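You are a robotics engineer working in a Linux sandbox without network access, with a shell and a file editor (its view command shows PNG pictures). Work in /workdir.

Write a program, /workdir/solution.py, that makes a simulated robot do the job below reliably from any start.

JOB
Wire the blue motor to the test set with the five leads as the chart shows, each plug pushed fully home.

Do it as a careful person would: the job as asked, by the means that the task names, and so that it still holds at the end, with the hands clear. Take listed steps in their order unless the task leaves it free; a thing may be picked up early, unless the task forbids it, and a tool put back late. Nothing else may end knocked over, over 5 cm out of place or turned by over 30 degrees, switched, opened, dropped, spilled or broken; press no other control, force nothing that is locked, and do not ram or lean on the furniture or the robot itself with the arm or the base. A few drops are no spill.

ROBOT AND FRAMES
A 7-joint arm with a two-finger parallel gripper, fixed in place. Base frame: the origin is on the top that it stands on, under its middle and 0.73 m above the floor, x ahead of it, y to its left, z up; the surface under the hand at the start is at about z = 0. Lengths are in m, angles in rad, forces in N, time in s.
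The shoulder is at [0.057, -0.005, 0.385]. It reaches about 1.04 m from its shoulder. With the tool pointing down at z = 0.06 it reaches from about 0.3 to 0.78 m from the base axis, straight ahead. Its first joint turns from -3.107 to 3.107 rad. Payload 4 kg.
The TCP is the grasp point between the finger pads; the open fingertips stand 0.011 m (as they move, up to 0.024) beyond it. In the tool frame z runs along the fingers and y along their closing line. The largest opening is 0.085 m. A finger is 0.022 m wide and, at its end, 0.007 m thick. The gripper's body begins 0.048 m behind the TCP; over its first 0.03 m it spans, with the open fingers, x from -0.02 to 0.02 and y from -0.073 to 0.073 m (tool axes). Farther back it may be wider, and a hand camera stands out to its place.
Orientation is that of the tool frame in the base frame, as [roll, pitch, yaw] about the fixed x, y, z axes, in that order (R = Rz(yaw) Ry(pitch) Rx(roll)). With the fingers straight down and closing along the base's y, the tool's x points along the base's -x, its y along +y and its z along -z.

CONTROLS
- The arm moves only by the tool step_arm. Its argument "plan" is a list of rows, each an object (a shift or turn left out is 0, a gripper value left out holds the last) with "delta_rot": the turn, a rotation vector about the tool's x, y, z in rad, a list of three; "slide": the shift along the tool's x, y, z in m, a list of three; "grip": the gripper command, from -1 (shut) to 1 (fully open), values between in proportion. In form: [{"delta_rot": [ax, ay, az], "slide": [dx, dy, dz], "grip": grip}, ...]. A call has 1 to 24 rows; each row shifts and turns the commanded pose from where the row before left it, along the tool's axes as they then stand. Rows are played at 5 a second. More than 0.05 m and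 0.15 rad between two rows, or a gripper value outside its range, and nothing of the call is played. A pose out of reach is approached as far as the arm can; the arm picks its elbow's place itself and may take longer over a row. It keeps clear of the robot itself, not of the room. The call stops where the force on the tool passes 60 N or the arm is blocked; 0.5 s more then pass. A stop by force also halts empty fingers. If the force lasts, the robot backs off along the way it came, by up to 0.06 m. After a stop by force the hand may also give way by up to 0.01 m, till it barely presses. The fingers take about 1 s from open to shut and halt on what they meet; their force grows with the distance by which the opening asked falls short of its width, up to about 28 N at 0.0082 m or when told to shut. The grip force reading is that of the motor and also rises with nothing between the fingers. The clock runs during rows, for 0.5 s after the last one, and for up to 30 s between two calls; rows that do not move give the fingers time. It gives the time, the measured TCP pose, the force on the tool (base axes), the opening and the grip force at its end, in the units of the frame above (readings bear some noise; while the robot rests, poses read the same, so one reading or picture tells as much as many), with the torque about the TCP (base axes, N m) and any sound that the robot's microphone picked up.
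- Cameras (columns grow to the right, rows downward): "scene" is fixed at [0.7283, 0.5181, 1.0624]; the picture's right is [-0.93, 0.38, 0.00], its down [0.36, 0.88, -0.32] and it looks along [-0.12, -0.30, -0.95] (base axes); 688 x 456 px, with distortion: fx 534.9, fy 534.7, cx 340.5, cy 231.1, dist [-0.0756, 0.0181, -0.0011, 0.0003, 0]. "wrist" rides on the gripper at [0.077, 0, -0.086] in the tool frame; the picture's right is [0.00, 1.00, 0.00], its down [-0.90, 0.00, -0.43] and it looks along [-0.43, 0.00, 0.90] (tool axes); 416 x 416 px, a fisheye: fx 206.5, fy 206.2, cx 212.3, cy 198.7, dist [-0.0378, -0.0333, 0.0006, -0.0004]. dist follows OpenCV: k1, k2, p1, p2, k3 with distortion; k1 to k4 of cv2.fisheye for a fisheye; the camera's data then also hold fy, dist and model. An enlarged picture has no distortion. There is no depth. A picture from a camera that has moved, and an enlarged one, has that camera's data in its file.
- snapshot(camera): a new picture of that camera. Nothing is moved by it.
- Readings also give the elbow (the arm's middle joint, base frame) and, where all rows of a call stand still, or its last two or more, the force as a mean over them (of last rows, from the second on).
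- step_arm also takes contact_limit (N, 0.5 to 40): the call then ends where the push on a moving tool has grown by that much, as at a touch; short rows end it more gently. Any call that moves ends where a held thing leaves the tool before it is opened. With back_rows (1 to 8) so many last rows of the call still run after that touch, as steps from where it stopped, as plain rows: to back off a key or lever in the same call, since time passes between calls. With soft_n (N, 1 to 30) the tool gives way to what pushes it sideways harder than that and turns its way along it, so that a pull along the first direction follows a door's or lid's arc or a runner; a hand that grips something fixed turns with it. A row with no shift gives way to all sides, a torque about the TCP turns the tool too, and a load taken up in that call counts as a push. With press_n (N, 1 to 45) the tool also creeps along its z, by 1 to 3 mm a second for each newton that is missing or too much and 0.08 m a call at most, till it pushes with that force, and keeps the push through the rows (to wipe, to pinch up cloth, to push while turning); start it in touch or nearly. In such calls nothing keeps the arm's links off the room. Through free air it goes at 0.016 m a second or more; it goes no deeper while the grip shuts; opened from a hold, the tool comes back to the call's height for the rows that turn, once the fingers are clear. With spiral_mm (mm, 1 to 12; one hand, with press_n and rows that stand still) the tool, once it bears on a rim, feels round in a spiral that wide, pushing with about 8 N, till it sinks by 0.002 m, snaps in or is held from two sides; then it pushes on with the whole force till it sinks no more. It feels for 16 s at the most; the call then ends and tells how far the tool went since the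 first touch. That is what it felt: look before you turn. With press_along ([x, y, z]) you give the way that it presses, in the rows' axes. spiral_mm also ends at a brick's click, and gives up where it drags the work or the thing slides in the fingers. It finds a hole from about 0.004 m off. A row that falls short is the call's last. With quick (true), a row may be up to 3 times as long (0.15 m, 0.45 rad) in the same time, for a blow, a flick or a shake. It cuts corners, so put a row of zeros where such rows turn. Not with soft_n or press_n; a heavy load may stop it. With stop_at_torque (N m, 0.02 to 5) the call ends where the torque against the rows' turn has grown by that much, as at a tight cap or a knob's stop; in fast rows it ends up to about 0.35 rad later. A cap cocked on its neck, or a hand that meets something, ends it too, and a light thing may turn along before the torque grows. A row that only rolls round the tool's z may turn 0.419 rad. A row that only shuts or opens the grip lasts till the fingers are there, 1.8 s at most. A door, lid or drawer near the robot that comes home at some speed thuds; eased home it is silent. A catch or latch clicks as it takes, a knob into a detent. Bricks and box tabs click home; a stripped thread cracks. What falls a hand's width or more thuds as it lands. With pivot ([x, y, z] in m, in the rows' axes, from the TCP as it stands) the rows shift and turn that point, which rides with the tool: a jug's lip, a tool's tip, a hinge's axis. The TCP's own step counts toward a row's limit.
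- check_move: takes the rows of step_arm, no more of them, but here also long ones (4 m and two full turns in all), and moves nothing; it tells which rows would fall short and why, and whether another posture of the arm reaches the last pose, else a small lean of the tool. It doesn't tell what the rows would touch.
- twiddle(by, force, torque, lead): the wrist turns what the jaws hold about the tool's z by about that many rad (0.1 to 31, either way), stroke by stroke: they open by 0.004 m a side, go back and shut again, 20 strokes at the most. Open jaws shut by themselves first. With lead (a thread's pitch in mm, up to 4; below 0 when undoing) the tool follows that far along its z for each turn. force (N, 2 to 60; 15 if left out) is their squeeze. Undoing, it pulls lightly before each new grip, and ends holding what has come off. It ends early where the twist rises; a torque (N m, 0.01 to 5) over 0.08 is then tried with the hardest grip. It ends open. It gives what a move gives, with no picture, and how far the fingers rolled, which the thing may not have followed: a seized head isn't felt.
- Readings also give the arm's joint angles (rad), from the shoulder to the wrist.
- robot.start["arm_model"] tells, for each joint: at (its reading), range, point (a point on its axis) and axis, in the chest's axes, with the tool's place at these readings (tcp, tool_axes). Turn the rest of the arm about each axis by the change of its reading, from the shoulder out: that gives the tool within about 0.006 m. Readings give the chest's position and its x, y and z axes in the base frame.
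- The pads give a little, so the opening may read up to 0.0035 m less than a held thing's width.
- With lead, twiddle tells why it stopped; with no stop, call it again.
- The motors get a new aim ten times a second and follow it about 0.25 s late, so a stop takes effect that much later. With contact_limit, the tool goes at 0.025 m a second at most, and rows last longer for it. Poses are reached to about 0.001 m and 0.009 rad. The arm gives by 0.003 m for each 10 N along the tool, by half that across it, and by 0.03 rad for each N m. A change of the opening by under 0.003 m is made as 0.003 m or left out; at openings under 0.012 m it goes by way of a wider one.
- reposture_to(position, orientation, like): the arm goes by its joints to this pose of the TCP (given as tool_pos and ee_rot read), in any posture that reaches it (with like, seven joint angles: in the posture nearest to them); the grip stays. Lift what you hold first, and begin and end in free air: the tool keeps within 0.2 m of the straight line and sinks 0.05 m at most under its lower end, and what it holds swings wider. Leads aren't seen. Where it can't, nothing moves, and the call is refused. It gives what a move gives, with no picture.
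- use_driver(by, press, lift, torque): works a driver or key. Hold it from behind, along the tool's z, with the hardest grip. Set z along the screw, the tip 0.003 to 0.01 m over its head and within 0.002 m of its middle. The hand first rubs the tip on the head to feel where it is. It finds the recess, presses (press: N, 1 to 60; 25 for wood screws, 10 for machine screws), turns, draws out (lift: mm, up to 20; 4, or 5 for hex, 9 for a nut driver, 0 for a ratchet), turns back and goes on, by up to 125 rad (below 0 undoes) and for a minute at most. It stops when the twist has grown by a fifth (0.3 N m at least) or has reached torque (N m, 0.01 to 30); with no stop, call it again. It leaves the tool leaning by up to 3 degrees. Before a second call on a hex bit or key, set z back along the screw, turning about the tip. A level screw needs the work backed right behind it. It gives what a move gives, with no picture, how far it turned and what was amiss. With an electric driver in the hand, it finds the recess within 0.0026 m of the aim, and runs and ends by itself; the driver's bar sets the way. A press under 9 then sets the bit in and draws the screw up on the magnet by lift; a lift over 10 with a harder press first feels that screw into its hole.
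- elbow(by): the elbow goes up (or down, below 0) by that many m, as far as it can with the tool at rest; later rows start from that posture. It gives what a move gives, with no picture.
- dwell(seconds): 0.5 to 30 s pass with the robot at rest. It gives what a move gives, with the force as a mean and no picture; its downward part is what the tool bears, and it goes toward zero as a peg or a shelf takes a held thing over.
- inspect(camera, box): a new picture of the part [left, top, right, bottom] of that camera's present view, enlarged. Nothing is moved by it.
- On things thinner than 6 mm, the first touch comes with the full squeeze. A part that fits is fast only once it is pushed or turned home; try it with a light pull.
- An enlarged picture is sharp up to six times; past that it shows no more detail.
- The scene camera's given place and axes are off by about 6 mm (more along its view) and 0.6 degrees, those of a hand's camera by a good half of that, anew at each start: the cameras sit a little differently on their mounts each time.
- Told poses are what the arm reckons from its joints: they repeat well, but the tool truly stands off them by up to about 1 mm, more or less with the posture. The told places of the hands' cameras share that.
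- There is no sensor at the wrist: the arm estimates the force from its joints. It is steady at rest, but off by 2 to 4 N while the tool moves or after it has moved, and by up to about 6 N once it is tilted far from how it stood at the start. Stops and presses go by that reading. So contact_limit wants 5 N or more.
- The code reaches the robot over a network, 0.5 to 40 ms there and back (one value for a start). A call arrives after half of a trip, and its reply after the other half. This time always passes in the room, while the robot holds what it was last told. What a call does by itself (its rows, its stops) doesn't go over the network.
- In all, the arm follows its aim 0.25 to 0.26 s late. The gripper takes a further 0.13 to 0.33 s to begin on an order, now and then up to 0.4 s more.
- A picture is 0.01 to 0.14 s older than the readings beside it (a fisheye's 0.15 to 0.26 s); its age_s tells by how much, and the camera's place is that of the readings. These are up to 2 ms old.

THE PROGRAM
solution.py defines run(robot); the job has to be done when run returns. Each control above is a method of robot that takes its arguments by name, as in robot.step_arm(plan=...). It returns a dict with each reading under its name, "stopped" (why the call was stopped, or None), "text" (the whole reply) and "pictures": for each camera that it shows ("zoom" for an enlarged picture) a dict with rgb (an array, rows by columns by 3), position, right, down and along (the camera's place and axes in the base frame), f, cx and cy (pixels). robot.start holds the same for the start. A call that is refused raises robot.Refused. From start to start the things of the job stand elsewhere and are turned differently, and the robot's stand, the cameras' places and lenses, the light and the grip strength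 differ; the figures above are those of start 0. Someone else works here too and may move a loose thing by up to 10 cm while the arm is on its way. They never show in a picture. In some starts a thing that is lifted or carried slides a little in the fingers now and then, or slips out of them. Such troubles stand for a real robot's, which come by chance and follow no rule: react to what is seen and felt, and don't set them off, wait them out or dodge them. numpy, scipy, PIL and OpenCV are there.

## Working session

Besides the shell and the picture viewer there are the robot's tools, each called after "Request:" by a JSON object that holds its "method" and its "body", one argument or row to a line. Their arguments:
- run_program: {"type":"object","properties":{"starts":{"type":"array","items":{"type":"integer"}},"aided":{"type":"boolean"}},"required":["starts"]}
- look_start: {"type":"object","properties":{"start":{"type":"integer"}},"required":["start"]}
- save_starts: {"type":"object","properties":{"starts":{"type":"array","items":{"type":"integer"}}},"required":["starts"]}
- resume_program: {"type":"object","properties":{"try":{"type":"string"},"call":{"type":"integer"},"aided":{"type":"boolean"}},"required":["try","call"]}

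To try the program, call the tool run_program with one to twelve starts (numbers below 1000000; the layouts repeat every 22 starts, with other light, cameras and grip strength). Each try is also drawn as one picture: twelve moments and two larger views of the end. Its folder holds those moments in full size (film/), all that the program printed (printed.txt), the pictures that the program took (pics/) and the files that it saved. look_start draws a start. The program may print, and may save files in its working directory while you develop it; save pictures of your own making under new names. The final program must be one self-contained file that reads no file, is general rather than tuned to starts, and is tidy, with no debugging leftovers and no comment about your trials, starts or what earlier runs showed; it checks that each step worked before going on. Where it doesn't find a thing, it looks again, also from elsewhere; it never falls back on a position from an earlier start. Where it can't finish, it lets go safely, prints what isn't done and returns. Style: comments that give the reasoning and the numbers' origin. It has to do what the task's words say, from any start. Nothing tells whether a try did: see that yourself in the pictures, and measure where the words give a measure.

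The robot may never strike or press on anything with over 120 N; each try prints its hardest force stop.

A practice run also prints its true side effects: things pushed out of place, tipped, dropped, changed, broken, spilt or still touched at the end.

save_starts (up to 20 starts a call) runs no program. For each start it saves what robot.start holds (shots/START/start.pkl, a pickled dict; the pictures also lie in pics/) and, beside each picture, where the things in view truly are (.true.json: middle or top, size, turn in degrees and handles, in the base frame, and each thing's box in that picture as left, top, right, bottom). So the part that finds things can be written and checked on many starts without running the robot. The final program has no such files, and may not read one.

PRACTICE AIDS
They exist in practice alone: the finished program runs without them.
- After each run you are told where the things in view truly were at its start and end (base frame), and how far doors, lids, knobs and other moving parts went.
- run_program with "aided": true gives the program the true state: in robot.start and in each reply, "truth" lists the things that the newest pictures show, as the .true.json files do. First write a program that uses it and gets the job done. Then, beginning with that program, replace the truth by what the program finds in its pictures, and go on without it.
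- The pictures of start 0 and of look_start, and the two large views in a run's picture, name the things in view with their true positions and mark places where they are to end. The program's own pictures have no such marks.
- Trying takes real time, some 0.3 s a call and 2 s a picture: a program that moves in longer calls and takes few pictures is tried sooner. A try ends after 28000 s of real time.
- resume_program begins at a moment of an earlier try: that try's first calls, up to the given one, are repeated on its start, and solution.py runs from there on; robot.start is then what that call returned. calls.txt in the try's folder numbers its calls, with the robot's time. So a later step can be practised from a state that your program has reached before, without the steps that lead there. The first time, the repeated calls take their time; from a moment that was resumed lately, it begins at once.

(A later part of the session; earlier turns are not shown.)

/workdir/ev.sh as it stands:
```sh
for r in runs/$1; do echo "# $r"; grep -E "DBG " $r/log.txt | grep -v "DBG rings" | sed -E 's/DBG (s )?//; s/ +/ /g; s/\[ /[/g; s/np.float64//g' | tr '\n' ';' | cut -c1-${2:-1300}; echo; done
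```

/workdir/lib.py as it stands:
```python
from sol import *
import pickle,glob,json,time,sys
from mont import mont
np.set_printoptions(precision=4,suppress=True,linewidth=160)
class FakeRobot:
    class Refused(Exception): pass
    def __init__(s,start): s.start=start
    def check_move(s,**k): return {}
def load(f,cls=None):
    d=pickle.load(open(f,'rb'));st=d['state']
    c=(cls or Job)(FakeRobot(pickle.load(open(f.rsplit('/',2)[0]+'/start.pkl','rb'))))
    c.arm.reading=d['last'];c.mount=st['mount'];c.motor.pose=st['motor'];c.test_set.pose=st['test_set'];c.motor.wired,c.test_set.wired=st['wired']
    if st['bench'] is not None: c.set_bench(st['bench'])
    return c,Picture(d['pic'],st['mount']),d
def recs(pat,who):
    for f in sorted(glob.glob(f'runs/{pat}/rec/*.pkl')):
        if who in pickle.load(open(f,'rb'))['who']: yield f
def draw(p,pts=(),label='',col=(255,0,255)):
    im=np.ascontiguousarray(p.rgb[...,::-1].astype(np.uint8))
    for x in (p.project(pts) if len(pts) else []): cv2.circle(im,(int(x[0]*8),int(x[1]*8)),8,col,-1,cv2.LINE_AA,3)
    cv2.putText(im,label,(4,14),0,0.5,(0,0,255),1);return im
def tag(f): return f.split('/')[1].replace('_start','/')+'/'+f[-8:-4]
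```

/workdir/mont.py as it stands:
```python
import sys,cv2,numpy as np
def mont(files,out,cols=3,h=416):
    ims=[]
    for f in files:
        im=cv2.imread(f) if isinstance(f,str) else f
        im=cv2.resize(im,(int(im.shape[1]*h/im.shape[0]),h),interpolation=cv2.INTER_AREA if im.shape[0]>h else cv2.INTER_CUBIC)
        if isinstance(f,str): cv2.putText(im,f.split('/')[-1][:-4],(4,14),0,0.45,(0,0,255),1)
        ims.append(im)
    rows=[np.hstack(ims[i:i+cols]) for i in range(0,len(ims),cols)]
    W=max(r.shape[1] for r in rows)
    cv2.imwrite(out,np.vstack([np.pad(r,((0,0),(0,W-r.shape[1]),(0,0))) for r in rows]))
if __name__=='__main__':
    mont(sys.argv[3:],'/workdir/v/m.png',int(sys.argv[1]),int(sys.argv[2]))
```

```bash
cd /workdir && sed -n 255,382p src/e_job.py
```

```text
        points = fronts[:, None] + along[:, None] * pins[:, None]
        spare = (self.overview.bare_radius(points, plug.colour) - need).min(1)
        inland = -self.on_bench(points)[..., 1].max(1)
        # Sideways is best: forward drags the cable, and back lays it in loops.  But a plug that is
        # turned springs back unless the bend behind it is drawn out.  Every grip reaches from 0.33 to 0.76 m.
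        ahead = trials[:, 0] - 0.08 * np.clip(abs(wrap(plug.yaw - way_out)) - rad(25), 0, 1)
        radius = np.linalg.norm(fronts, axis=1)
        merit = (np.minimum(spare, 0.012) - 0.08 * np.hypot(1.2 * ahead, trials[:, 1]) - 0.008 * np.abs(trials[:, 2])
                 + 0.15 * np.minimum(inland, 0.09) - 0.05 * np.abs(radius - np.clip(radius, 0.33, 0.76)))
        # A lead that is loose at both ends may slide off the bench if its slack bulges over the edge.
        is_fast = any(plug.colour in each.wired.values() for each in self.devices)
        slack = 0.2 if is_fast else -self.on_bench(plug.middle)[1] - 0.02
        allowed = ((spare > -0.003) & (inland > 0.045) & (trials[:, 0] > -slack) & ~self.is_overhung(fronts)
                   & self.tether_allows(plug.colour, points[:, -1], CABLE_LENGTH)
                   & (np.hypot(*trials[:, :2].T) + 0.05 * np.abs(trials[:, 2]) > 0.015))
        grip, judged = FINE_GRIPS[0], []
        for i in np.flatnonzero(allowed)[np.argsort(-merit[allowed])]:
            spot = lying_plug(*fronts[i, :2], way_out + trials[i, 2])
            if (all(np.linalg.norm(fronts[i] - other) > 0.035 for other in judged)
                    and hand_clearance(self.obstacles(), [grip.pose(spot)], grip.gap).min() > 0.015):
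                judged.append(fronts[i])
                if any(self.arm.best_merit(way, self.obstacles() + [BENCH]) > 0.25
                       for way, _, _ in self.routes(grip, spot, device, socket)):
                    yield spot

    @staticmethod
    def body_holds(plug):
        """Ways to take a plug: each is a grip, what it takes, and how far that lies behind the plug's front."""
        turned = [Plug(plug.colour, after(plug.pose, np.eye(6)[3] * yaw), plug.likeness, plug.view) for yaw in (ASKEW, -ASKEW)]
        return [(grip, plug, 0.0) for grip in BODY_GRIPS] + [(grip, piece, 0.0) for grip in ASKEW_GRIPS for piece in turned]

    def holds(self, plug):
        """Ways to take a lead in order to move its plug, the surest first."""
        @functools.lru_cache(maxsize=None)
        def risk(hold):
            grip, piece, back = hold
            tight = max(0.0, 1 - self.descent(grip, piece.pose)[1] / ROOM)
            return (max(0.0, 0.001 - self.neighbours_clear(grip, piece.pose)) / 0.001 + 3 * grip.is_crossed(piece)
                    + (1 + 2.5 * grip.tilt if grip.floor else 3 * (not grip.lands_free(piece)))
                    + 4 * self.has_missed(grip.pose(piece.pose)) + (5 * back + (back / 0.13) ** 2) * (1 + grip.tilt)
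                    + 1.5 * (grip in ASKEW_GRIPS) + (1 + 2 * tight if tight else 0)
                    + 3 * grip.tilt * self.is_overhung(plug.middle))

        def feasible(hold):
            return self.is_feasible(*hold[:2], least=0.0005)

        holds = sorted(self.body_holds(plug), key=risk)
        yield from filter(feasible, [hold for hold in holds if risk(hold) < 2])
        holds = [hold for hold in holds if risk(hold) >= 2]
        holds += [(grip, piece, back) for back, piece in self.look_along(plug)[1::2] for grip in CABLE_GRIPS
                  if not self.is_overhung(piece.pose[:3, 3])]
        yield from filter(feasible, sorted(holds, key=risk))

    def moves(self, plug, spots):
        """Pairs of a hold and a spot.  As a last resort the plug is only shifted, which takes less reach."""
        holds, again = itertools.tee(self.holds(plug))
        yield from ((hold, spot) for hold in holds for spot in spots)
        yield from ((hold, lying_plug(*spot[:2, 3], hold[1].yaw)) for hold in again for spot in spots)

    def way_aside(self, grip, piece, back, spot):
        """The way on which a hold brings its plug to the spot, or None."""
        start, end = grip.pose(piece.pose), grip.pose(spot @ frame((piece.pose[2, 3] - spot[2, 3], 0, -back)))
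        if back:
            # Hanging by its cable the plug touches down pin first, and is laid as the hand goes back.
            over = shifted(end, UP * (back + PIN) + spot[:3, 2] * (back + PIN))
            way = [shifted(start, UP * 0.02), raised_to(blend(start, over, 0.5), over[2, 3] + 0.015),
                   shifted(over, UP * 0.01), shifted(end, UP * 0.015), end]
            ways = [way] if self.tether_allows(piece.colour, over[:3, 3], CABLE_LENGTH + 0.06 - back) else []
        else:
            # The last bit goes pin first, which lays the cable straight behind the plug.
            before = shifted(end, UP * 0.025 - spot[:3, 2] * 0.02)
            ways = [[shifted(start, UP * 0.025), before, shifted(end, UP * 0.01), end],
                    [aloft(start), aloft(before), before, shifted(end, UP * 0.01), end]]
        least = min(ROOM, self.descent(grip, piece.pose)[1] - 0.001)
        return next((way for way in ways
                     if hand_clearance(self.obstacles(), in_steps(way[0], way, step=0.02), grip.gap).min() > least), None)

    @staticmethod
    def pivot(grip, spot):
        """Poses from a grip on the plug at the spot to the first fine grip, with the pads just off the bench."""
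        stages = np.linspace(*[(each.back, each.gap, each.tilt, each.roll) for each in (grip, FINE_GRIPS[0])], 4)
        return [shifted(Grip(*stage).pose(spot), UP * 0.002) for stage in stages[1:]]

    def regrip(self, grip, spot):
        """Change to a fine grip.  The pads stay round the plug, or its cable would swing it back."""
        fine, before = FINE_GRIPS[0], None
        for _ in range(5):
            self.arm.open_to(0.017)
            self.arm.move(self.pivot(grip, spot))
            meant = self.shut_on(spot, fine)
            slip = (inverse(meant) @ self.held_pose(meant)[0])[2, 3]
            self.debug("slip", round(slip * 1000, 1))
            if -0.0028 < slip < 0.0035:
                return meant
            # A bent cable walks the plug by about the same way each time that the pads open.
            found = spot @ frame(UP * slip)
            walk = 0.0 if before is None else (inverse(before) @ found)[2, 3]
            grip, spot, before = fine, found @ frame(UP * 0.8 * walk), found
        raise Trouble("the cable keeps drawing the plug out of the pads")

    def take_aside(self, plug, device, socket):
        """Move a plug to a bare spot.  Returns as take() does; None if the plug had to be let go there."""
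        spots = list(itertools.islice(self.bare_spots(plug, device, socket), 4))
        for (grip, piece, back), spot in self.moves(plug, spots):
            down, way = self.descent(grip, piece.pose)[0], self.way_aside(grip, piece, back, spot)
            if not way:
                continue
            route = None if piece is not plug or grip.flip else self.approach(
                down + way + self.pivot(grip, spot), list(self.routes(FINE_GRIPS[0], spot, device, socket))[:3])
            if route or self.arm.travel(down + way, self.obstacles() + [BENCH]):
                self.debug("rough", vars(grip), self.on_bench([plug.pose[:3, 3], piece.pose[:3, 3], spot[:3, 3]])[:, :2].round(2).tolist())
                self.pick_up(self.look_again(plug, grip) if piece is plug else piece.pose, grip)
                self.carry(way[:-1])
                self.lower(way[-1])
                if route:
                    self.trail = [way[-1]]
                    return self.regrip(grip, spot), *route[1:]
                self.let_go()
                return None
        raise OutOfReach(f"there is no way to get at the {plug.colour} plug")

    def rakes(self, plug):
        """Ways on which the shut fingers come down behind a plug and draw it into the open."""
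        def openness(points):
            # Inside a radius of 0.33 m the arm has to fold too tightly for most grips.
            return clearance(boxes, points) + 0.5 * np.minimum(np.linalg.norm(points, axis=-1), 0.33)

        boxes = self.obstacles()
```

```bash
cd /workdir && cat src/d_job.py; cat trap.py
```

```text
# ---------------------------------------------------------------- the workplace

CRUISE_Z = 0.25         # the lowest point of the hand passes over seated cables at this height
CAMERA_TILT = rad(25.5)  # the camera looks this far off the tool's z, toward the fingers


def aloft(pose):
    return shifted(pose, UP * max(0.0, CRUISE_Z - apply(pose, hand_points(0.02))[:, 2].min()))


def view_pose(target, distance, side, tilt, aim):
    """The tool pose that shows the target `aim` above the picture's middle, clear of the fingers."""
    rotation = hand_rotation(side, tilt)
    ray = np.array([np.sin(aim - CAMERA_TILT), 0, np.cos(aim - CAMERA_TILT)])
    return frame(target - rotation @ (CAMERA_AT + distance * ray), rotation)


class Cell:
    """What is known of the workplace, and the ways to look at it."""

    def __init__(self, robot):
        self.robot, self.arm = robot, Arm(robot)
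        self.motor, self.test_set = new_motor(), new_test_set()
        self.devices = (self.motor, self.test_set)
        self.mount = np.eye(4)
        self.lens = robot.start["pictures"]["wrist"]
        self.bench = None       # frame on the front edge, level with the test set: x along it, y outward
        self.backdrop = []
        self.overview, self.loose = None, []

    def obstacles(self):
        boxes = STAND + self.backdrop
        for device in self.devices:
            if device.pose is not None:
                boxes = boxes + device.boxes() + device.plug_boxes()
        return boxes

    def set_bench(self, edge):
        """Lay the bench frame on that edge, and keep the arm off the chart and the wall."""
        self.bench = edge
        # The chart (0.42 m wide, 0.265 m high) stands behind the test set's right half, 0.40 m or more
        # from the edge, and leans back by 33 degrees.
        chart = Box(self.bench @ frame((0, -0.40, 0), turn([rad(33), 0, 0])), (-0.24, -0.1, 0), (0.38, 0, 0.32))
        # The bench is 0.70 m deep.  The elbow is 0.02 m thicker than the links, and strays by 0.04 m.
        self.arm.wall = Box(self.bench, (-2, -2, -1), (2, -0.64, 2))
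        self.backdrop = [chart, self.arm.wall]

    def on_bench(self, points):
        """Points in the bench frame."""
        return apply(inverse(self.bench), points)

    def snapshot(self):
        return Picture(self.robot.snapshot(camera="wrist")["pictures"]["wrist"], self.mount)

    def enlarge(self, points):
        """An enlarged picture of the part of the wrist camera's view that holds the points."""
        # The camera's told place rides with the tool, so the lens's first picture tells the box.
        lens = Picture(self.lens, self.mount)
        lens.pose = self.arm.pose @ frame(CAMERA_AT, turn([0, -CAMERA_TILT, 0]) @ turn(UP * np.pi / 2)) @ self.mount
        # Beyond 125 px from the middle an undistorted picture spends its pixels on the rim.
        pixels = np.clip(lens.project(points), lens.centre - 125, lens.centre + 125)
        middle = (pixels.min(0) + pixels.max(0)) / 2
        half = max(np.ptp(pixels, axis=0).max() / 2, 35)       # six times is the sharpest
        middle = np.clip(middle, lens.centre - 125 + half, lens.centre + 125 - half)
        box = np.round(np.r_[middle - half, middle + half]).astype(int).tolist()
        return Picture(self.robot.inspect(camera="wrist", box=box)["pictures"]["zoom"], self.mount)

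    def rise(self):
        above = aloft(self.arm.pose)
        if apart(self.arm.pose, above)[0] > 0.005:
            self.arm.attempt([above])

    def go_to(self, poses):
        """Take the hand to the first of the poses that it can get to from above."""
        self.rise()
        boxes = self.obstacles() + [BENCH]
        for pose in poses:
            way = [aloft(pose), pose]
            if hand_clearance(boxes, in_steps(way[0], way), self.arm.gap).min() < 0.012:
                continue
            if self.arm.travel(way, boxes):
                self.arm.move([pose])
                self.arm.rest()
                return True
        return False

    def look_down(self, target, distance, side, aim=rad(15)):
        """Put the camera over the target, with its side as near to `side` as the arm allows."""
        return self.go_to(view_pose(target, distance, side + rad(swing), CAMERA_TILT - aim + rad(lean), aim)
                          for lean in (0, 20, -20) for swing in (0, 45, -45, 90, -90, 180))

    def spot(self, device, picture, centre, reach):
        """Take the device's rough pose from a wide picture, if it shows there."""
        score, pose = match_panel(picture, device, centre, reach, rad(np.arange(-180, 180, 6)))
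        # A panel in full view correlates by 0.6 to 0.8, other things by 0.45 at most.
        if score > 0.5:
            device.pose = match_panel(picture, device, pose[:3, 3], 0.02,
                                      bearing(pose[:3, 0]) + rad(np.arange(-6, 6.1, 1.5)))[1]
        return score > 0.5

    def first_views(self):
        """The pictures of the start, then new ones toward the left, away from the wall."""
        yield from (Picture(self.robot.start["pictures"][camera], np.eye(4)) for camera in ("scene", "wrist"))
        for toward, radius in ((15, 0.5), (40, 0.45), (15, 0.35), (25, 0.65)):
            self.look_down(apply(flat_frame(0, 0, 0.1, rad(toward)), (radius, 0, 0)), 0.37, rad(toward))
            yield self.snapshot()

    def find_devices(self):
        """Rough poses of the bench's edge and of both devices."""
        for count, picture in enumerate(self.first_views()):
            found = [device for device in self.devices
                     if device.pose is not None or self.spot(device, picture, np.array([0.45, 0.1, 0.1]), 0.4)]
            if len(found) == 2 or found and count:
                break
        else:
            raise Trouble("neither the motor nor the test set is to be seen")
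        # They stand in a row along the bench, 0.28 m apart and some 0.3 m from its edge.
        row = flat_frame(*found[-1].pose[:2, 3], 0.0, bearing(sum(device.pose[:3, 0] for device in found)))
        row = row @ frame((0.28 * (found[-1] is self.motor), 0, 0))
        if len(found) == 2:
            row = flat_frame(*row[:3, 3], bearing(self.test_set.pose[:3, 3] - self.motor.pose[:3, 3] + 0.4 * row[:3, 0]))
        self.take_edge(Picture(self.robot.start["pictures"]["scene"], np.eye(4)), row @ frame((0, 0.3, 0)))
        for device in self.devices:
            if device.pose is None:
                device.pose = row @ frame((-0.28 * (device is self.motor), 0, device.height))
            self.locate(device)

    def locate(self, device):
        """Look from above for a device within 0.15 m of where it is thought to be."""
        for u, v, side in ((0, 0, 0), (0, 0.05, -90), (0.08, 0.05, 45), (-0.08, 0.05, -45)):
            if (self.look_down(apply(device.pose, (u, v, 0)), 0.3, bearing(self.bench[:3, 0]) + rad(side))
                    and self.spot(device, self.snapshot(), device.pose[:3, 3], 0.15)):
                return
        raise Trouble(f"the {device.name} is not to be seen")

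    def take_edge(self, picture, guess):
        contrast, edge = find_edge(picture, guess)
        edge = edge if contrast > 0.3 else guess      # the true edge has 0.45 or more
        self.set_bench(edge @ frame((apply(inverse(edge), guess[:3, 3])[0], 0, 0)))

    def read_rings(self, device, reach, names):
        """An enlarged picture of those sockets, and the rings found in it."""
        around = np.vstack([plane_grid(device.socket(name), *[0.01 + reach] * 3).reshape(-1, 3) for name in names])
        picture = self.enlarge(around)
        return picture, find_rings(picture, device, names, reach)

    def face(self, device, side, tilt):
        """Point the camera at a device's sockets from that side of it, with the hand at that tilt (degrees)."""
        middle = apply(device.pose, (*np.mean(list(device.sockets.values()), axis=0), 0))
        side = bearing(device.pose[:3, 0]) + rad(side)
        return self.go_to(view_pose(middle, 0.21, side + rad(swing), rad(tilt), rad(10)) for swing in (0, 30, -30))

    def sight(self, device, side, tilt):
        """Fit a device to its free rings.  Returns the picture, the device and the rings; None if they don't show."""
        free = device.free_sockets()
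        if not self.face(device, side, tilt):
            return None
        picture, rings = self.read_rings(device, 0.012, free)
        if len(rings) < max(1, len(free) - 1):
            return None
        pose, misfit = fit_panel(picture, device, rings, np.array([0.01, 0.01, 0.001, 0.005, 0.005, 0.1]))
        if misfit > 0.0004:
            return None
        device.pose = pose
        return picture, device, rings

    def survey(self):
        """Find both devices, measure the camera's mount on their rings, and then the bench's edge."""
        self.find_devices()
        # Views from several sides and slants tell a shifted camera from a shifted device.
        views = [(self.test_set, 0, 20), (self.test_set, -90, -25), (self.test_set, -90, 20),
                 (self.motor, -90, -25), (self.motor, 0, 20), (self.motor, 90, 20), (self.motor, -90, 40)]
        sightings = list(filter(None, itertools.starmap(self.sight, views)))
        if any(sum(seen is device for _, seen, _ in sightings) < 2 for device in self.devices):
            raise Trouble("too few good views of the sockets")
        self.mount, poses = calibrate(sightings)
        for device, pose in poses.items():
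            device.pose = pose
        # The scene camera puts the edge up to 0.025 m off, and plugs lie as near to it as that.
        if self.look_down(apply(self.bench, (-0.15, -0.1, 0)), 0.45, bearing(self.bench[:3, 1]), aim=0.0):
            self.take_edge(self.snapshot(), self.bench)

    def find_again(self, device):
        """Bring the pose of a device up to date; it keeps the old one if nothing better is seen."""
        device.may_have_moved, known = False, device.pose
        with contextlib.suppress(Trouble):
            self.locate(device)
        distance, angle = apart(known, device.pose)
        if distance < 0.006 and angle < rad(4):     # within the error of a wide picture
            device.pose = known
        return self.sight(device, -90, -25) or self.sight(device, -90, 20)

    def check_sockets(self, device):
        """Strike off the sockets that have lost their plug."""
        if device.wired and (self.face(device, -90, -25) or self.face(device, -90, -10)):
            for name, rays in self.read_rings(device, 0.003, list(device.wired))[1].items():
                if len(rays) >= 44:     # of 48; seen aslant, a plug hides a quarter of its ring
                    del device.wired[name]

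    def bench_view(self, picture, centre, radius):
        return BenchView(picture, centre, radius, self.bench, self.obstacles() + finger_boxes(self.arm.pose, self.arm.gap))

    def lookouts(self, device):
        """Places (u, v, camera side) in the bench frame to look down on, the device's own end first."""
        motor = self.on_bench(self.motor.pose[:3, 3])[0]
        ends = [(motor - 0.13, -0.13, np.pi), (0.14, -0.13, 0.0)]
        own, other = ends if device is self.motor else ends[::-1]
        return [own, (motor / 2, -0.17, -np.pi / 2), (own[0], -0.27, own[2]), other, (motor / 2, -0.05, own[2])]

    def overlook(self, u, v, side):
        """Look down on that part of the bench, and note the loose plugs there."""
        centre = apply(self.bench, (u, v, 0))
        if not self.look_down(centre, 0.38, bearing(self.bench[:3, 0]) + side):
            return []
        self.overview = self.bench_view(self.snapshot(), centre, 0.36)
        self.loose = self.overview.plugs()
        return self.loose

    def close_view(self, plug):
        around = plane_grid(frame(plug.middle), 0.045, 0.045, 0.045).reshape(-1, 3)
        return self.bench_view(self.enlarge(around), plug.middle, 0.06)

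    def look_closer(self, plug):
        """The plug as an enlarged picture shows it, or None if there is none after all."""
        view = self.close_view(plug)
        seen = view.plug_near(plug.colour, plug.middle)
        if seen.likeness < 0.35 or not view.sees(seen.middle):
            return None
        pose = view.pin_first(plug.colour, fit_outline(view.picture, seen.pose, is_rough=True))
        return Plug(plug.colour, fit_outline(view.picture, pose), seen.likeness, view)

    def look_along(self, plug):
        """The pieces of a plug's cable, from an enlarged picture in which the fingers hide none of it."""
        middle = apply(plug.pose, (0, 0, -0.13))
        if not self.look_down(middle, 0.36, bearing(-self.bench[:3, 1])):
            return []
        picture = self.enlarge(plane_grid(frame(middle), 0.13, 0.13, 0.13).reshape(-1, 3))
        return list(self.bench_view(picture, middle, 0.13).cable(plug))

    def find_plug(self, colour, device):
        for u, v, side in self.lookouts(device):
            centre = apply(self.bench, (u, v, 0))
            plugs = [plug for plug in self.overlook(u, v, side) if plug.colour == colour]
            # Sure ones first, and of a lead's two plugs the nearer.
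            for plug in sorted(plugs, key=lambda plug: np.linalg.norm(plug.middle - centre) + (plug.likeness < 0.55)):
                camera = self.overview.picture
                if np.abs(camera.project(plug.middle) - camera.centre).max() > 100:
                    self.look_down(plug.middle, 0.38, bearing(self.bench[:3, 0]) + side)
                seen = self.look_closer(plug)
                if seen:
                    self.loose = [other for other in self.loose if other is not plug]
                    return seen
        raise OutOfReach(f"no loose {colour} plug is to be seen")
from sol import *
from rec import out
from trap_peel import shot
def plans(c,plug):
    S=c.test_set;T=flat_frame(*S.pose[:2,3],0,bearing(S.pose[:3,0]));P=apply(T,(-.12,.07,0));R0=np.linalg.norm(plug.middle-P)
    def d(az,el): return T[:3,:3]@np.array([np.cos(rad(az))*np.cos(rad(el)),np.sin(rad(az))*np.cos(rad(el)),np.sin(rad(el))])
    az0=np.degrees(plug.yaw-bearing(T[:3,0]))%360
    for grip in [Grip(b,.018,rad(t),rad(r),True,fl) for fl in(0,.0045) for t in(48,35) for b in(.015,.021,.009) for r in(0,12,-12)]:
        down,room=c.descent(grip,plug.pose)
        if room<.002 or not(grip.floor or grip.lands_free(plug)) or c.has_missed(down[-1]) or c.arm.best_merit(down,c.obstacles()+[BENCH])<=0: continue
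        held=inverse(down[-1])@plug.pose
        def at(pt,az,el):
            p=lying_plug(0,0,bearing(d(az,0)))@frame(rotation=turn([0,rad(el),0]));p[:3,3]=pt+p[:3,2]*.015
            return p@inverse(held)
        for yaw,pitch,(azh,elh) in itertools.product((0,-15,10),(0,25),((45,75),(75,80),(15,80),(45,90))):
            low=[shifted(down[-1],UP*.02)]+[at(P+d(a,0)*(R0-.03)+UP*.03,az0-yaw*k/3,pitch*k/3) for k,a in enumerate(np.linspace(150,80,4))]
            peel=[at(P+d(a,0)*(R0+r)+UP*z,az0-yaw,pitch) for a,r,z in((80,-.02,.012),(80,.025,.012),(55,-.01,.025),(50,.05,.015),(35,.02,.03),(35,.09,.04))]
            Q=P+d(0,0)*.06
            up=[at(Q+d(45,35)*(R0-.03),(az0-yaw+azh)/2,45),at(Q+d(45,70)*R0,azh,elh),at(Q+d(45,70)*.42,azh,elh),at(Q+d(75,76)*.63,azh,elh)]
            yield grip,down,low,peel,up,held,(T,P,Q,d),(yaw,pitch,azh)
def choose(c,plug,test):
    for least in(.3,.05):
        for p in plans(c,plug):
            way=sum(p[1:5],[])
            if hand_clearance(c.obstacles(),in_steps(way[3],way[3:]),.013).min()>.002 and test(way,c.obstacles()+[BENCH],least): return p
def haul(c):
    arm=c.arm;S=c.test_set;plug=c.find_plug('black',c.motor)
    p=choose(c,plug,arm.travel)
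    if not p: out('DBG none');return
    grip,down,low,peel,up,held,(T,P,Q,d),info=p
    out('DBG grip',np.round(list(vars(grip).values()),3),info)
    c.pick_up(c.look_again(plug,grip),grip);out('DBG force',arm.reading['gripper_force']);c.trail+=low
    def log(*a):
        g=apply(arm.pose@held,(0,0,-.015));out('DBG s',c.robot.n,*a,(apply(inverse(T),g)*1000).round().astype(int),round(np.linalg.norm(g-Q),3),(T[:3,:3].T@arm.force).round().astype(int),round(arm.gap*1000,1),arm.sounds,(arm.reading['stopped'] or '')[18:44]);return np.linalg.norm(g-Q)
    arm.move(low,step=.02,angle=.1)
    for k,p in enumerate(peel):
        arm.attempt([p],step=.005,contact_limit=11)
        if k%2: log('peel')
    shot(c,S)
    arm.attempt(up[:2],step=.01,angle=.06);log('up')
    r=0
    for F in(16,20,24,27,29,30,30,30,31,31,31,32,32,32):
        goal=up[2 if r<.38 else 3];way=goal[:3,3]-arm.pose[:3,3]
        arm.play([{}]*24,press_n=F,press_along=(arm.pose[:3,:3].T@way/np.linalg.norm(way)).tolist())
        r=log(F)
        if F>20: shot(c,S)
        if arm.gap<.005 or r>.6: break
    if arm.gap>.005: arm.attempt(up[1::-1]+peel[-2:-1],step=.015)
    arm.open_to(.03);c.trail=[];c.rise();c.look_down(S.pose[:3,3]+c.bench[:3,1]*.1,.35,bearing(c.bench[:3,1]));c.snapshot();shot(c,S)
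def go(c,n):
    c.survey()
    for _ in range(4):
        if not c.trouble_in(haul,c): break
```

```bash
cd /workdir && ls runs | tail -12 && cat pics.py && ./ev.sh '039_*' | cut -c1-150 | head -70
```

```text
035_start35
035_start57
035_start79
036_start57
037_start57
038_start13
038_start35
038_start57
038_start79
039_start13
039_start57
039_start79
# usage: pics.py run from to [h] : all recorded pictures between two calls
from lib import *
run=sys.argv[1].replace('/','_start');a,b=map(int,sys.argv[2:4]);ims=[]
for f in sorted(glob.glob(f'runs/{run}/rec/*.pkl')):
    if a<=int(f[-8:-4])<=b:
        c,p,d=load(f);ims.append(draw(p,label=f[-8:-4]+' '+'/'.join(d['who'].split('/')[-2:])))
mont(ims,'v/m.png',4,int(sys.argv[4]) if len(sys.argv)>4 else 330)
# runs/039_start13
grip [0.015 0.018 0.838 0. 1. 0.004] (0, 0, 45);force 30.8;108 peel [-73 335 13] 0.266 [0 0 0] 13.1 ;110 peel [69 295 15] 0.26 [0 1 -1] 12.8 ;112 peel

# runs/039_start57
grip [0.015 0.018 0.838 0. 1. 0. ] (0, 0, 45);force 29.4;109 peel [-73 333 12] 0.264 [0 -5 0] 12.7 ;111 peel [67 292 15] 0.256 [-3 -5 -1] 12.7 ;113 pe

# runs/039_start79
grip [0.015 0.018 0.838 0. 1. 0.004] (0, 0, 45);force 44.4;108 peel [-72 333 13] 0.264 [2 -5 -1] 12.8 ;110 peel [69 295 14] 0.26 [-1 -1 -1] 12.8 ;112 
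```

```bash
cd /workdir && ./ev.sh '039_*' | tr ';' '\n' | cut -c1-130 | head -60; python pics.py 039/79 60 200 400
```

```text
# runs/039_start13
grip [0.015 0.018 0.838 0. 1. 0.004] (0, 0, 45)
force 30.8
108 peel [-73 335 13] 0.266 [0 0 0] 13.1 
110 peel [69 295 15] 0.26 [0 1 -1] 12.8 
112 peel [152 259 37] 0.286 [-4 -3 -1] 12.8 
116 up [1 129 230] 0.245 [1 2 0] 12.8 
117 16 [18 149 302] 0.322 [0 -2 -9] 12.8 
118 20 [28 157 340] 0.362 [-2 -2 -17] 12.8 
119 24 [31 158 348] 0.37 [-1 -5 -24] 12.8 
121 27 [31 159 351] 0.374 [-2 -4 -26] 12.8 
123 29 [33 161 358] 0.381 [-2 -6 -28] 13.1 
125 30 [36 173 387] 0.412 [1 3 -2] 0.0 heard: thud the held thing left the to
===== END 0 t 205.2 real 219


# runs/039_start57
grip [0.015 0.018 0.838 0. 1. 0. ] (0, 0, 45)
force 29.4
109 peel [-73 333 12] 0.264 [0 -5 0] 12.7 
111 peel [67 292 15] 0.256 [-3 -5 -1] 12.7 
113 peel [151 259 37] 0.285 [-4 -5 -1] 12.7 
117 up [0 127 226] 0.241 [2 -2 -10] 12.7 
118 16 [18 148 302] 0.322 [-1 -2 -12] 12.7 
119 20 [27 158 341] 0.362 [-3 -6 -16] 12.7 
120 24 [32 159 354] 0.377 [-2 -6 -24] 12.7 
122 27 [34 163 363] 0.386 [-4 -6 -25] 12.7 
124 29 [35 176 401] 0.425 [0 0 2] 0.0 heard: thud the held thing left the t
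===== END 0 t 204.8 real 210


# runs/039_start79
grip [0.015 0.018 0.838 0. 1. 0.004] (0, 0, 45)
force 44.4
108 peel [-72 333 13] 0.264 [2 -5 -1] 12.8 
110 peel [69 295 14] 0.26 [-1 -1 -1] 12.8 
112 peel [152 259 37] 0.287 [-2 -3 -2] 12.8 
116 up [-1 130 230] 0.245 [-3 -1 -1] 12.8 
117 16 [17 147 298] 0.317 [-3 -4 -13] 12.8 
118 20 [25 154 331] 0.352 [-3 -4 -17] 12.8 
119 24 [29 157 345] 0.367 [-3 -6 -22] 12.8 
121 27 [31 158 348] 0.371 [-3 -6 -25] 12.8 
123 29 [32 160 356] 0.379 [-4 -6 -28] 12.8 
125 30 [35 160 361] 0.384 [-4 -10 -28] 12.8 
127 30 [38 172 387] 0.412 [0 0 -2] 0.0 heard: thud the held thing left the to
===== END 0 t 212.0 real 230
```

View /workdir/v/m.png

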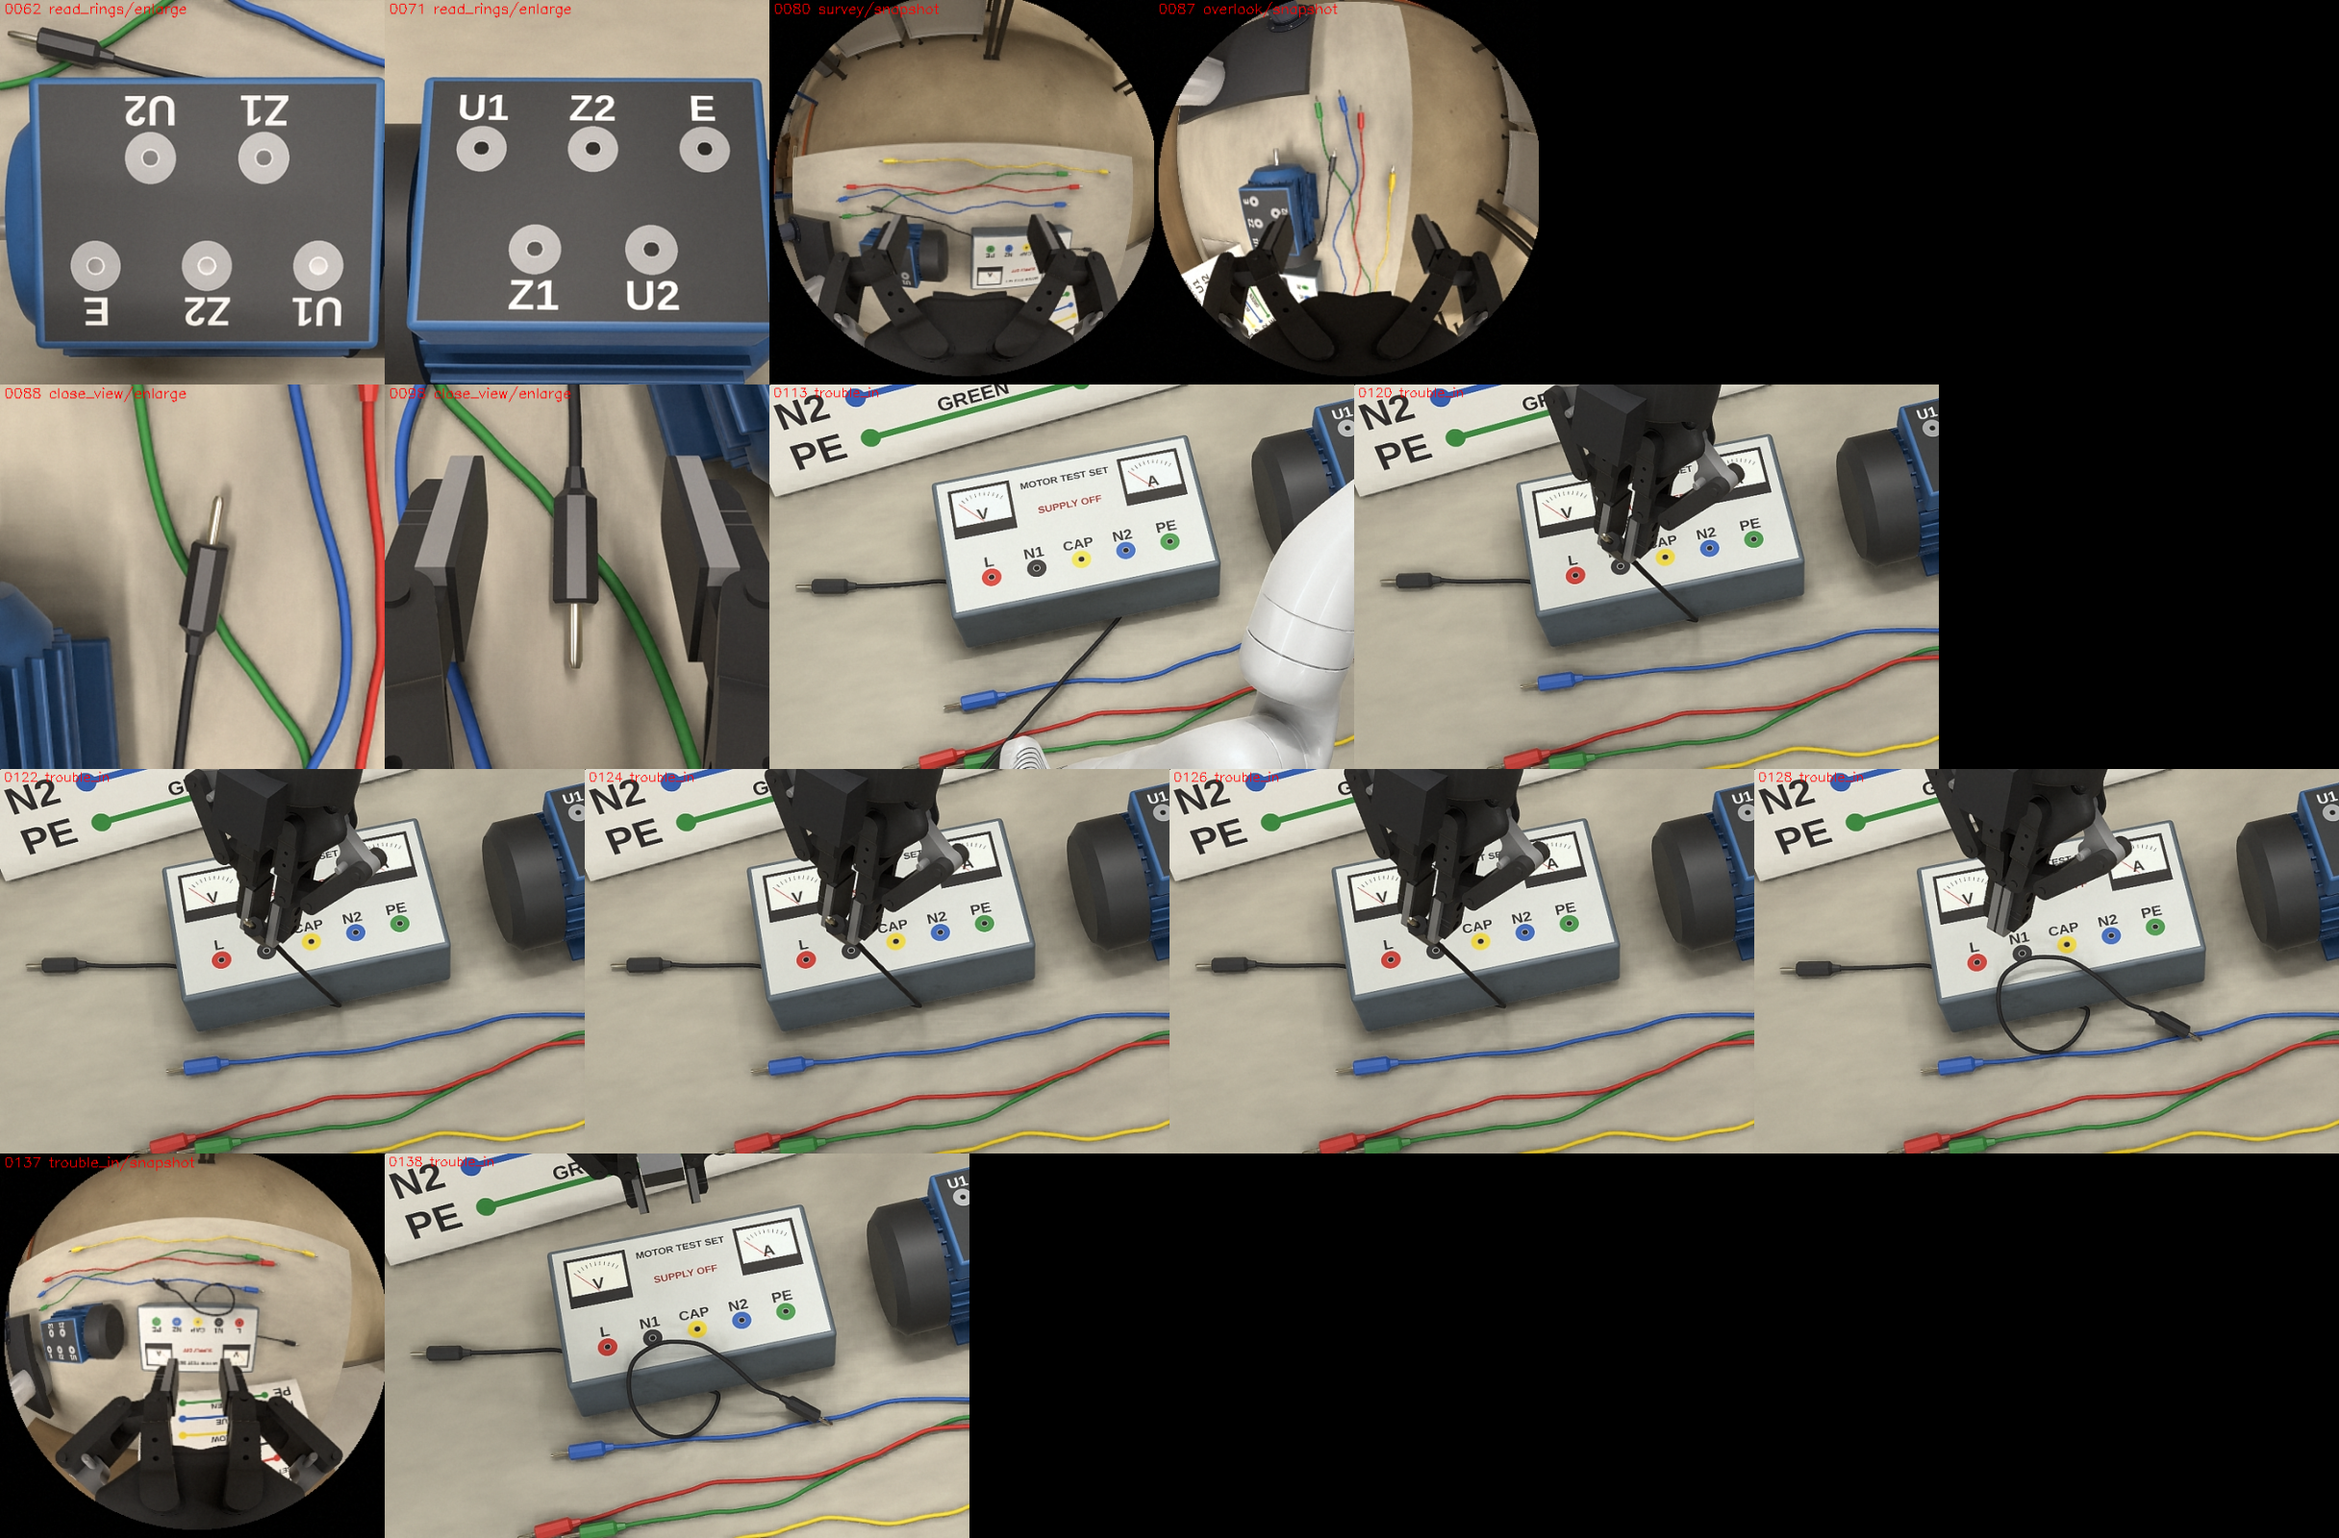

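```bash
cd /workdir && sed -n 1,75p src/a_base.py | grep -nE "^[A-Z_, ]+ =" ; cat > t5.py <<'E'
from lib import *
import cv2
ims=[]
for n in (113,120,122,124,126,128):
    c,p,d=load(f'runs/039_start79/rec/{n:04d}.pkl');ims.append(np.array(p.rgb if hasattr(p,'rgb') else d['rgb']))
print(ims[0].shape)
g=[cv2.cvtColor(np.uint8(i if i.max()>2 else i*255),cv2.COLOR_RGB2GRAY).astype(np.float32) for i in ims]
H,Wd=g[0].shape;s=H/392
for name,(x,y) in dict(L=(227,192),PE=(408,160),V=(190,130),A=(390,80),plug=(50,205)).items():
    x,y=int(x*s),int(y*s);r=int(14*s);a=g[0][y-r:y+r,x-r:x+r]
    print(name,[np.round(cv2.phaseCorrelate(a,b[y-r:y+r,x-r:x+r])[0],1).tolist() for b in g[1:]])
o=np.hstack([cv2.resize(np.uint8(i if i.max()>2 else i*255)[int(90*s):int(280*s),int(200*s):int(400*s)],None,fx=2.2/s,fy=2.2/s,interpolation=cv2.INTER_CUBIC) for i in ims[1:5]])
cv2.imwrite('v/m.png',o[...,::-1])
E
python t5.py
```

```text
19:UP = np.array([0.0, 0.0, 1.0])
24:CHART = {"black": ("N1", "U2"), "yellow": ("CAP", "Z1"), "green": ("PE", "E"),
29:MOTOR_SOCKETS = {"U1": (0.038, -0.018), "Z2": (0.0, -0.018), "E": (-0.038, -0.018),
31:SET_SOCKETS = {"L": (0.08, 0.037), "N1": (0.04, 0.037), "CAP": (0.0, 0.037),
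33:MOTOR_HEIGHT, SET_HEIGHT = 0.138, 0.070
34:RING_RADIUS = 0.0085
37:PLUG_RADIUS, BODY, TAPER, PIN = 0.0065, 0.0296, 0.01, 0.017
38:CABLE_LENGTH, CABLE_RADIUS = 0.58, 0.002
42:TIP_Z, PAD_HALF, PAD_THICK = 0.024, 0.011, 0.007
43:CAMERA_AT = np.array([0.077, 0.0, -0.086])
44:FULL_GAP = 0.085
47:SLANT = rad(42)
(452, 688, 3)
L [[-1.3, -1.6], [-1.2, -1.7], [-1.2, -1.7], [-1.2, -1.7], [0.8, 0.9]]
PE [[-0.9, -2.6], [-1.0, -2.9], [-1.1, -2.9], [-1.1, -2.9], [0.7, 1.0]]
V [[-0.2, -0.5], [-0.2, -0.4], [-0.2, -0.5], [-0.2, -0.5], [0.1, 0.3]]
A [[-0.5, -1.2], [-0.7, -0.8], [-0.8, -0.8], [-1.0, -0.9], [-0.4, 0.4]]
plug [[-0.4, -6.1], [-0.5, -6.4], [-0.4, -6.5], [-0.2, -6.5], [-0.4, -2.6]]
```

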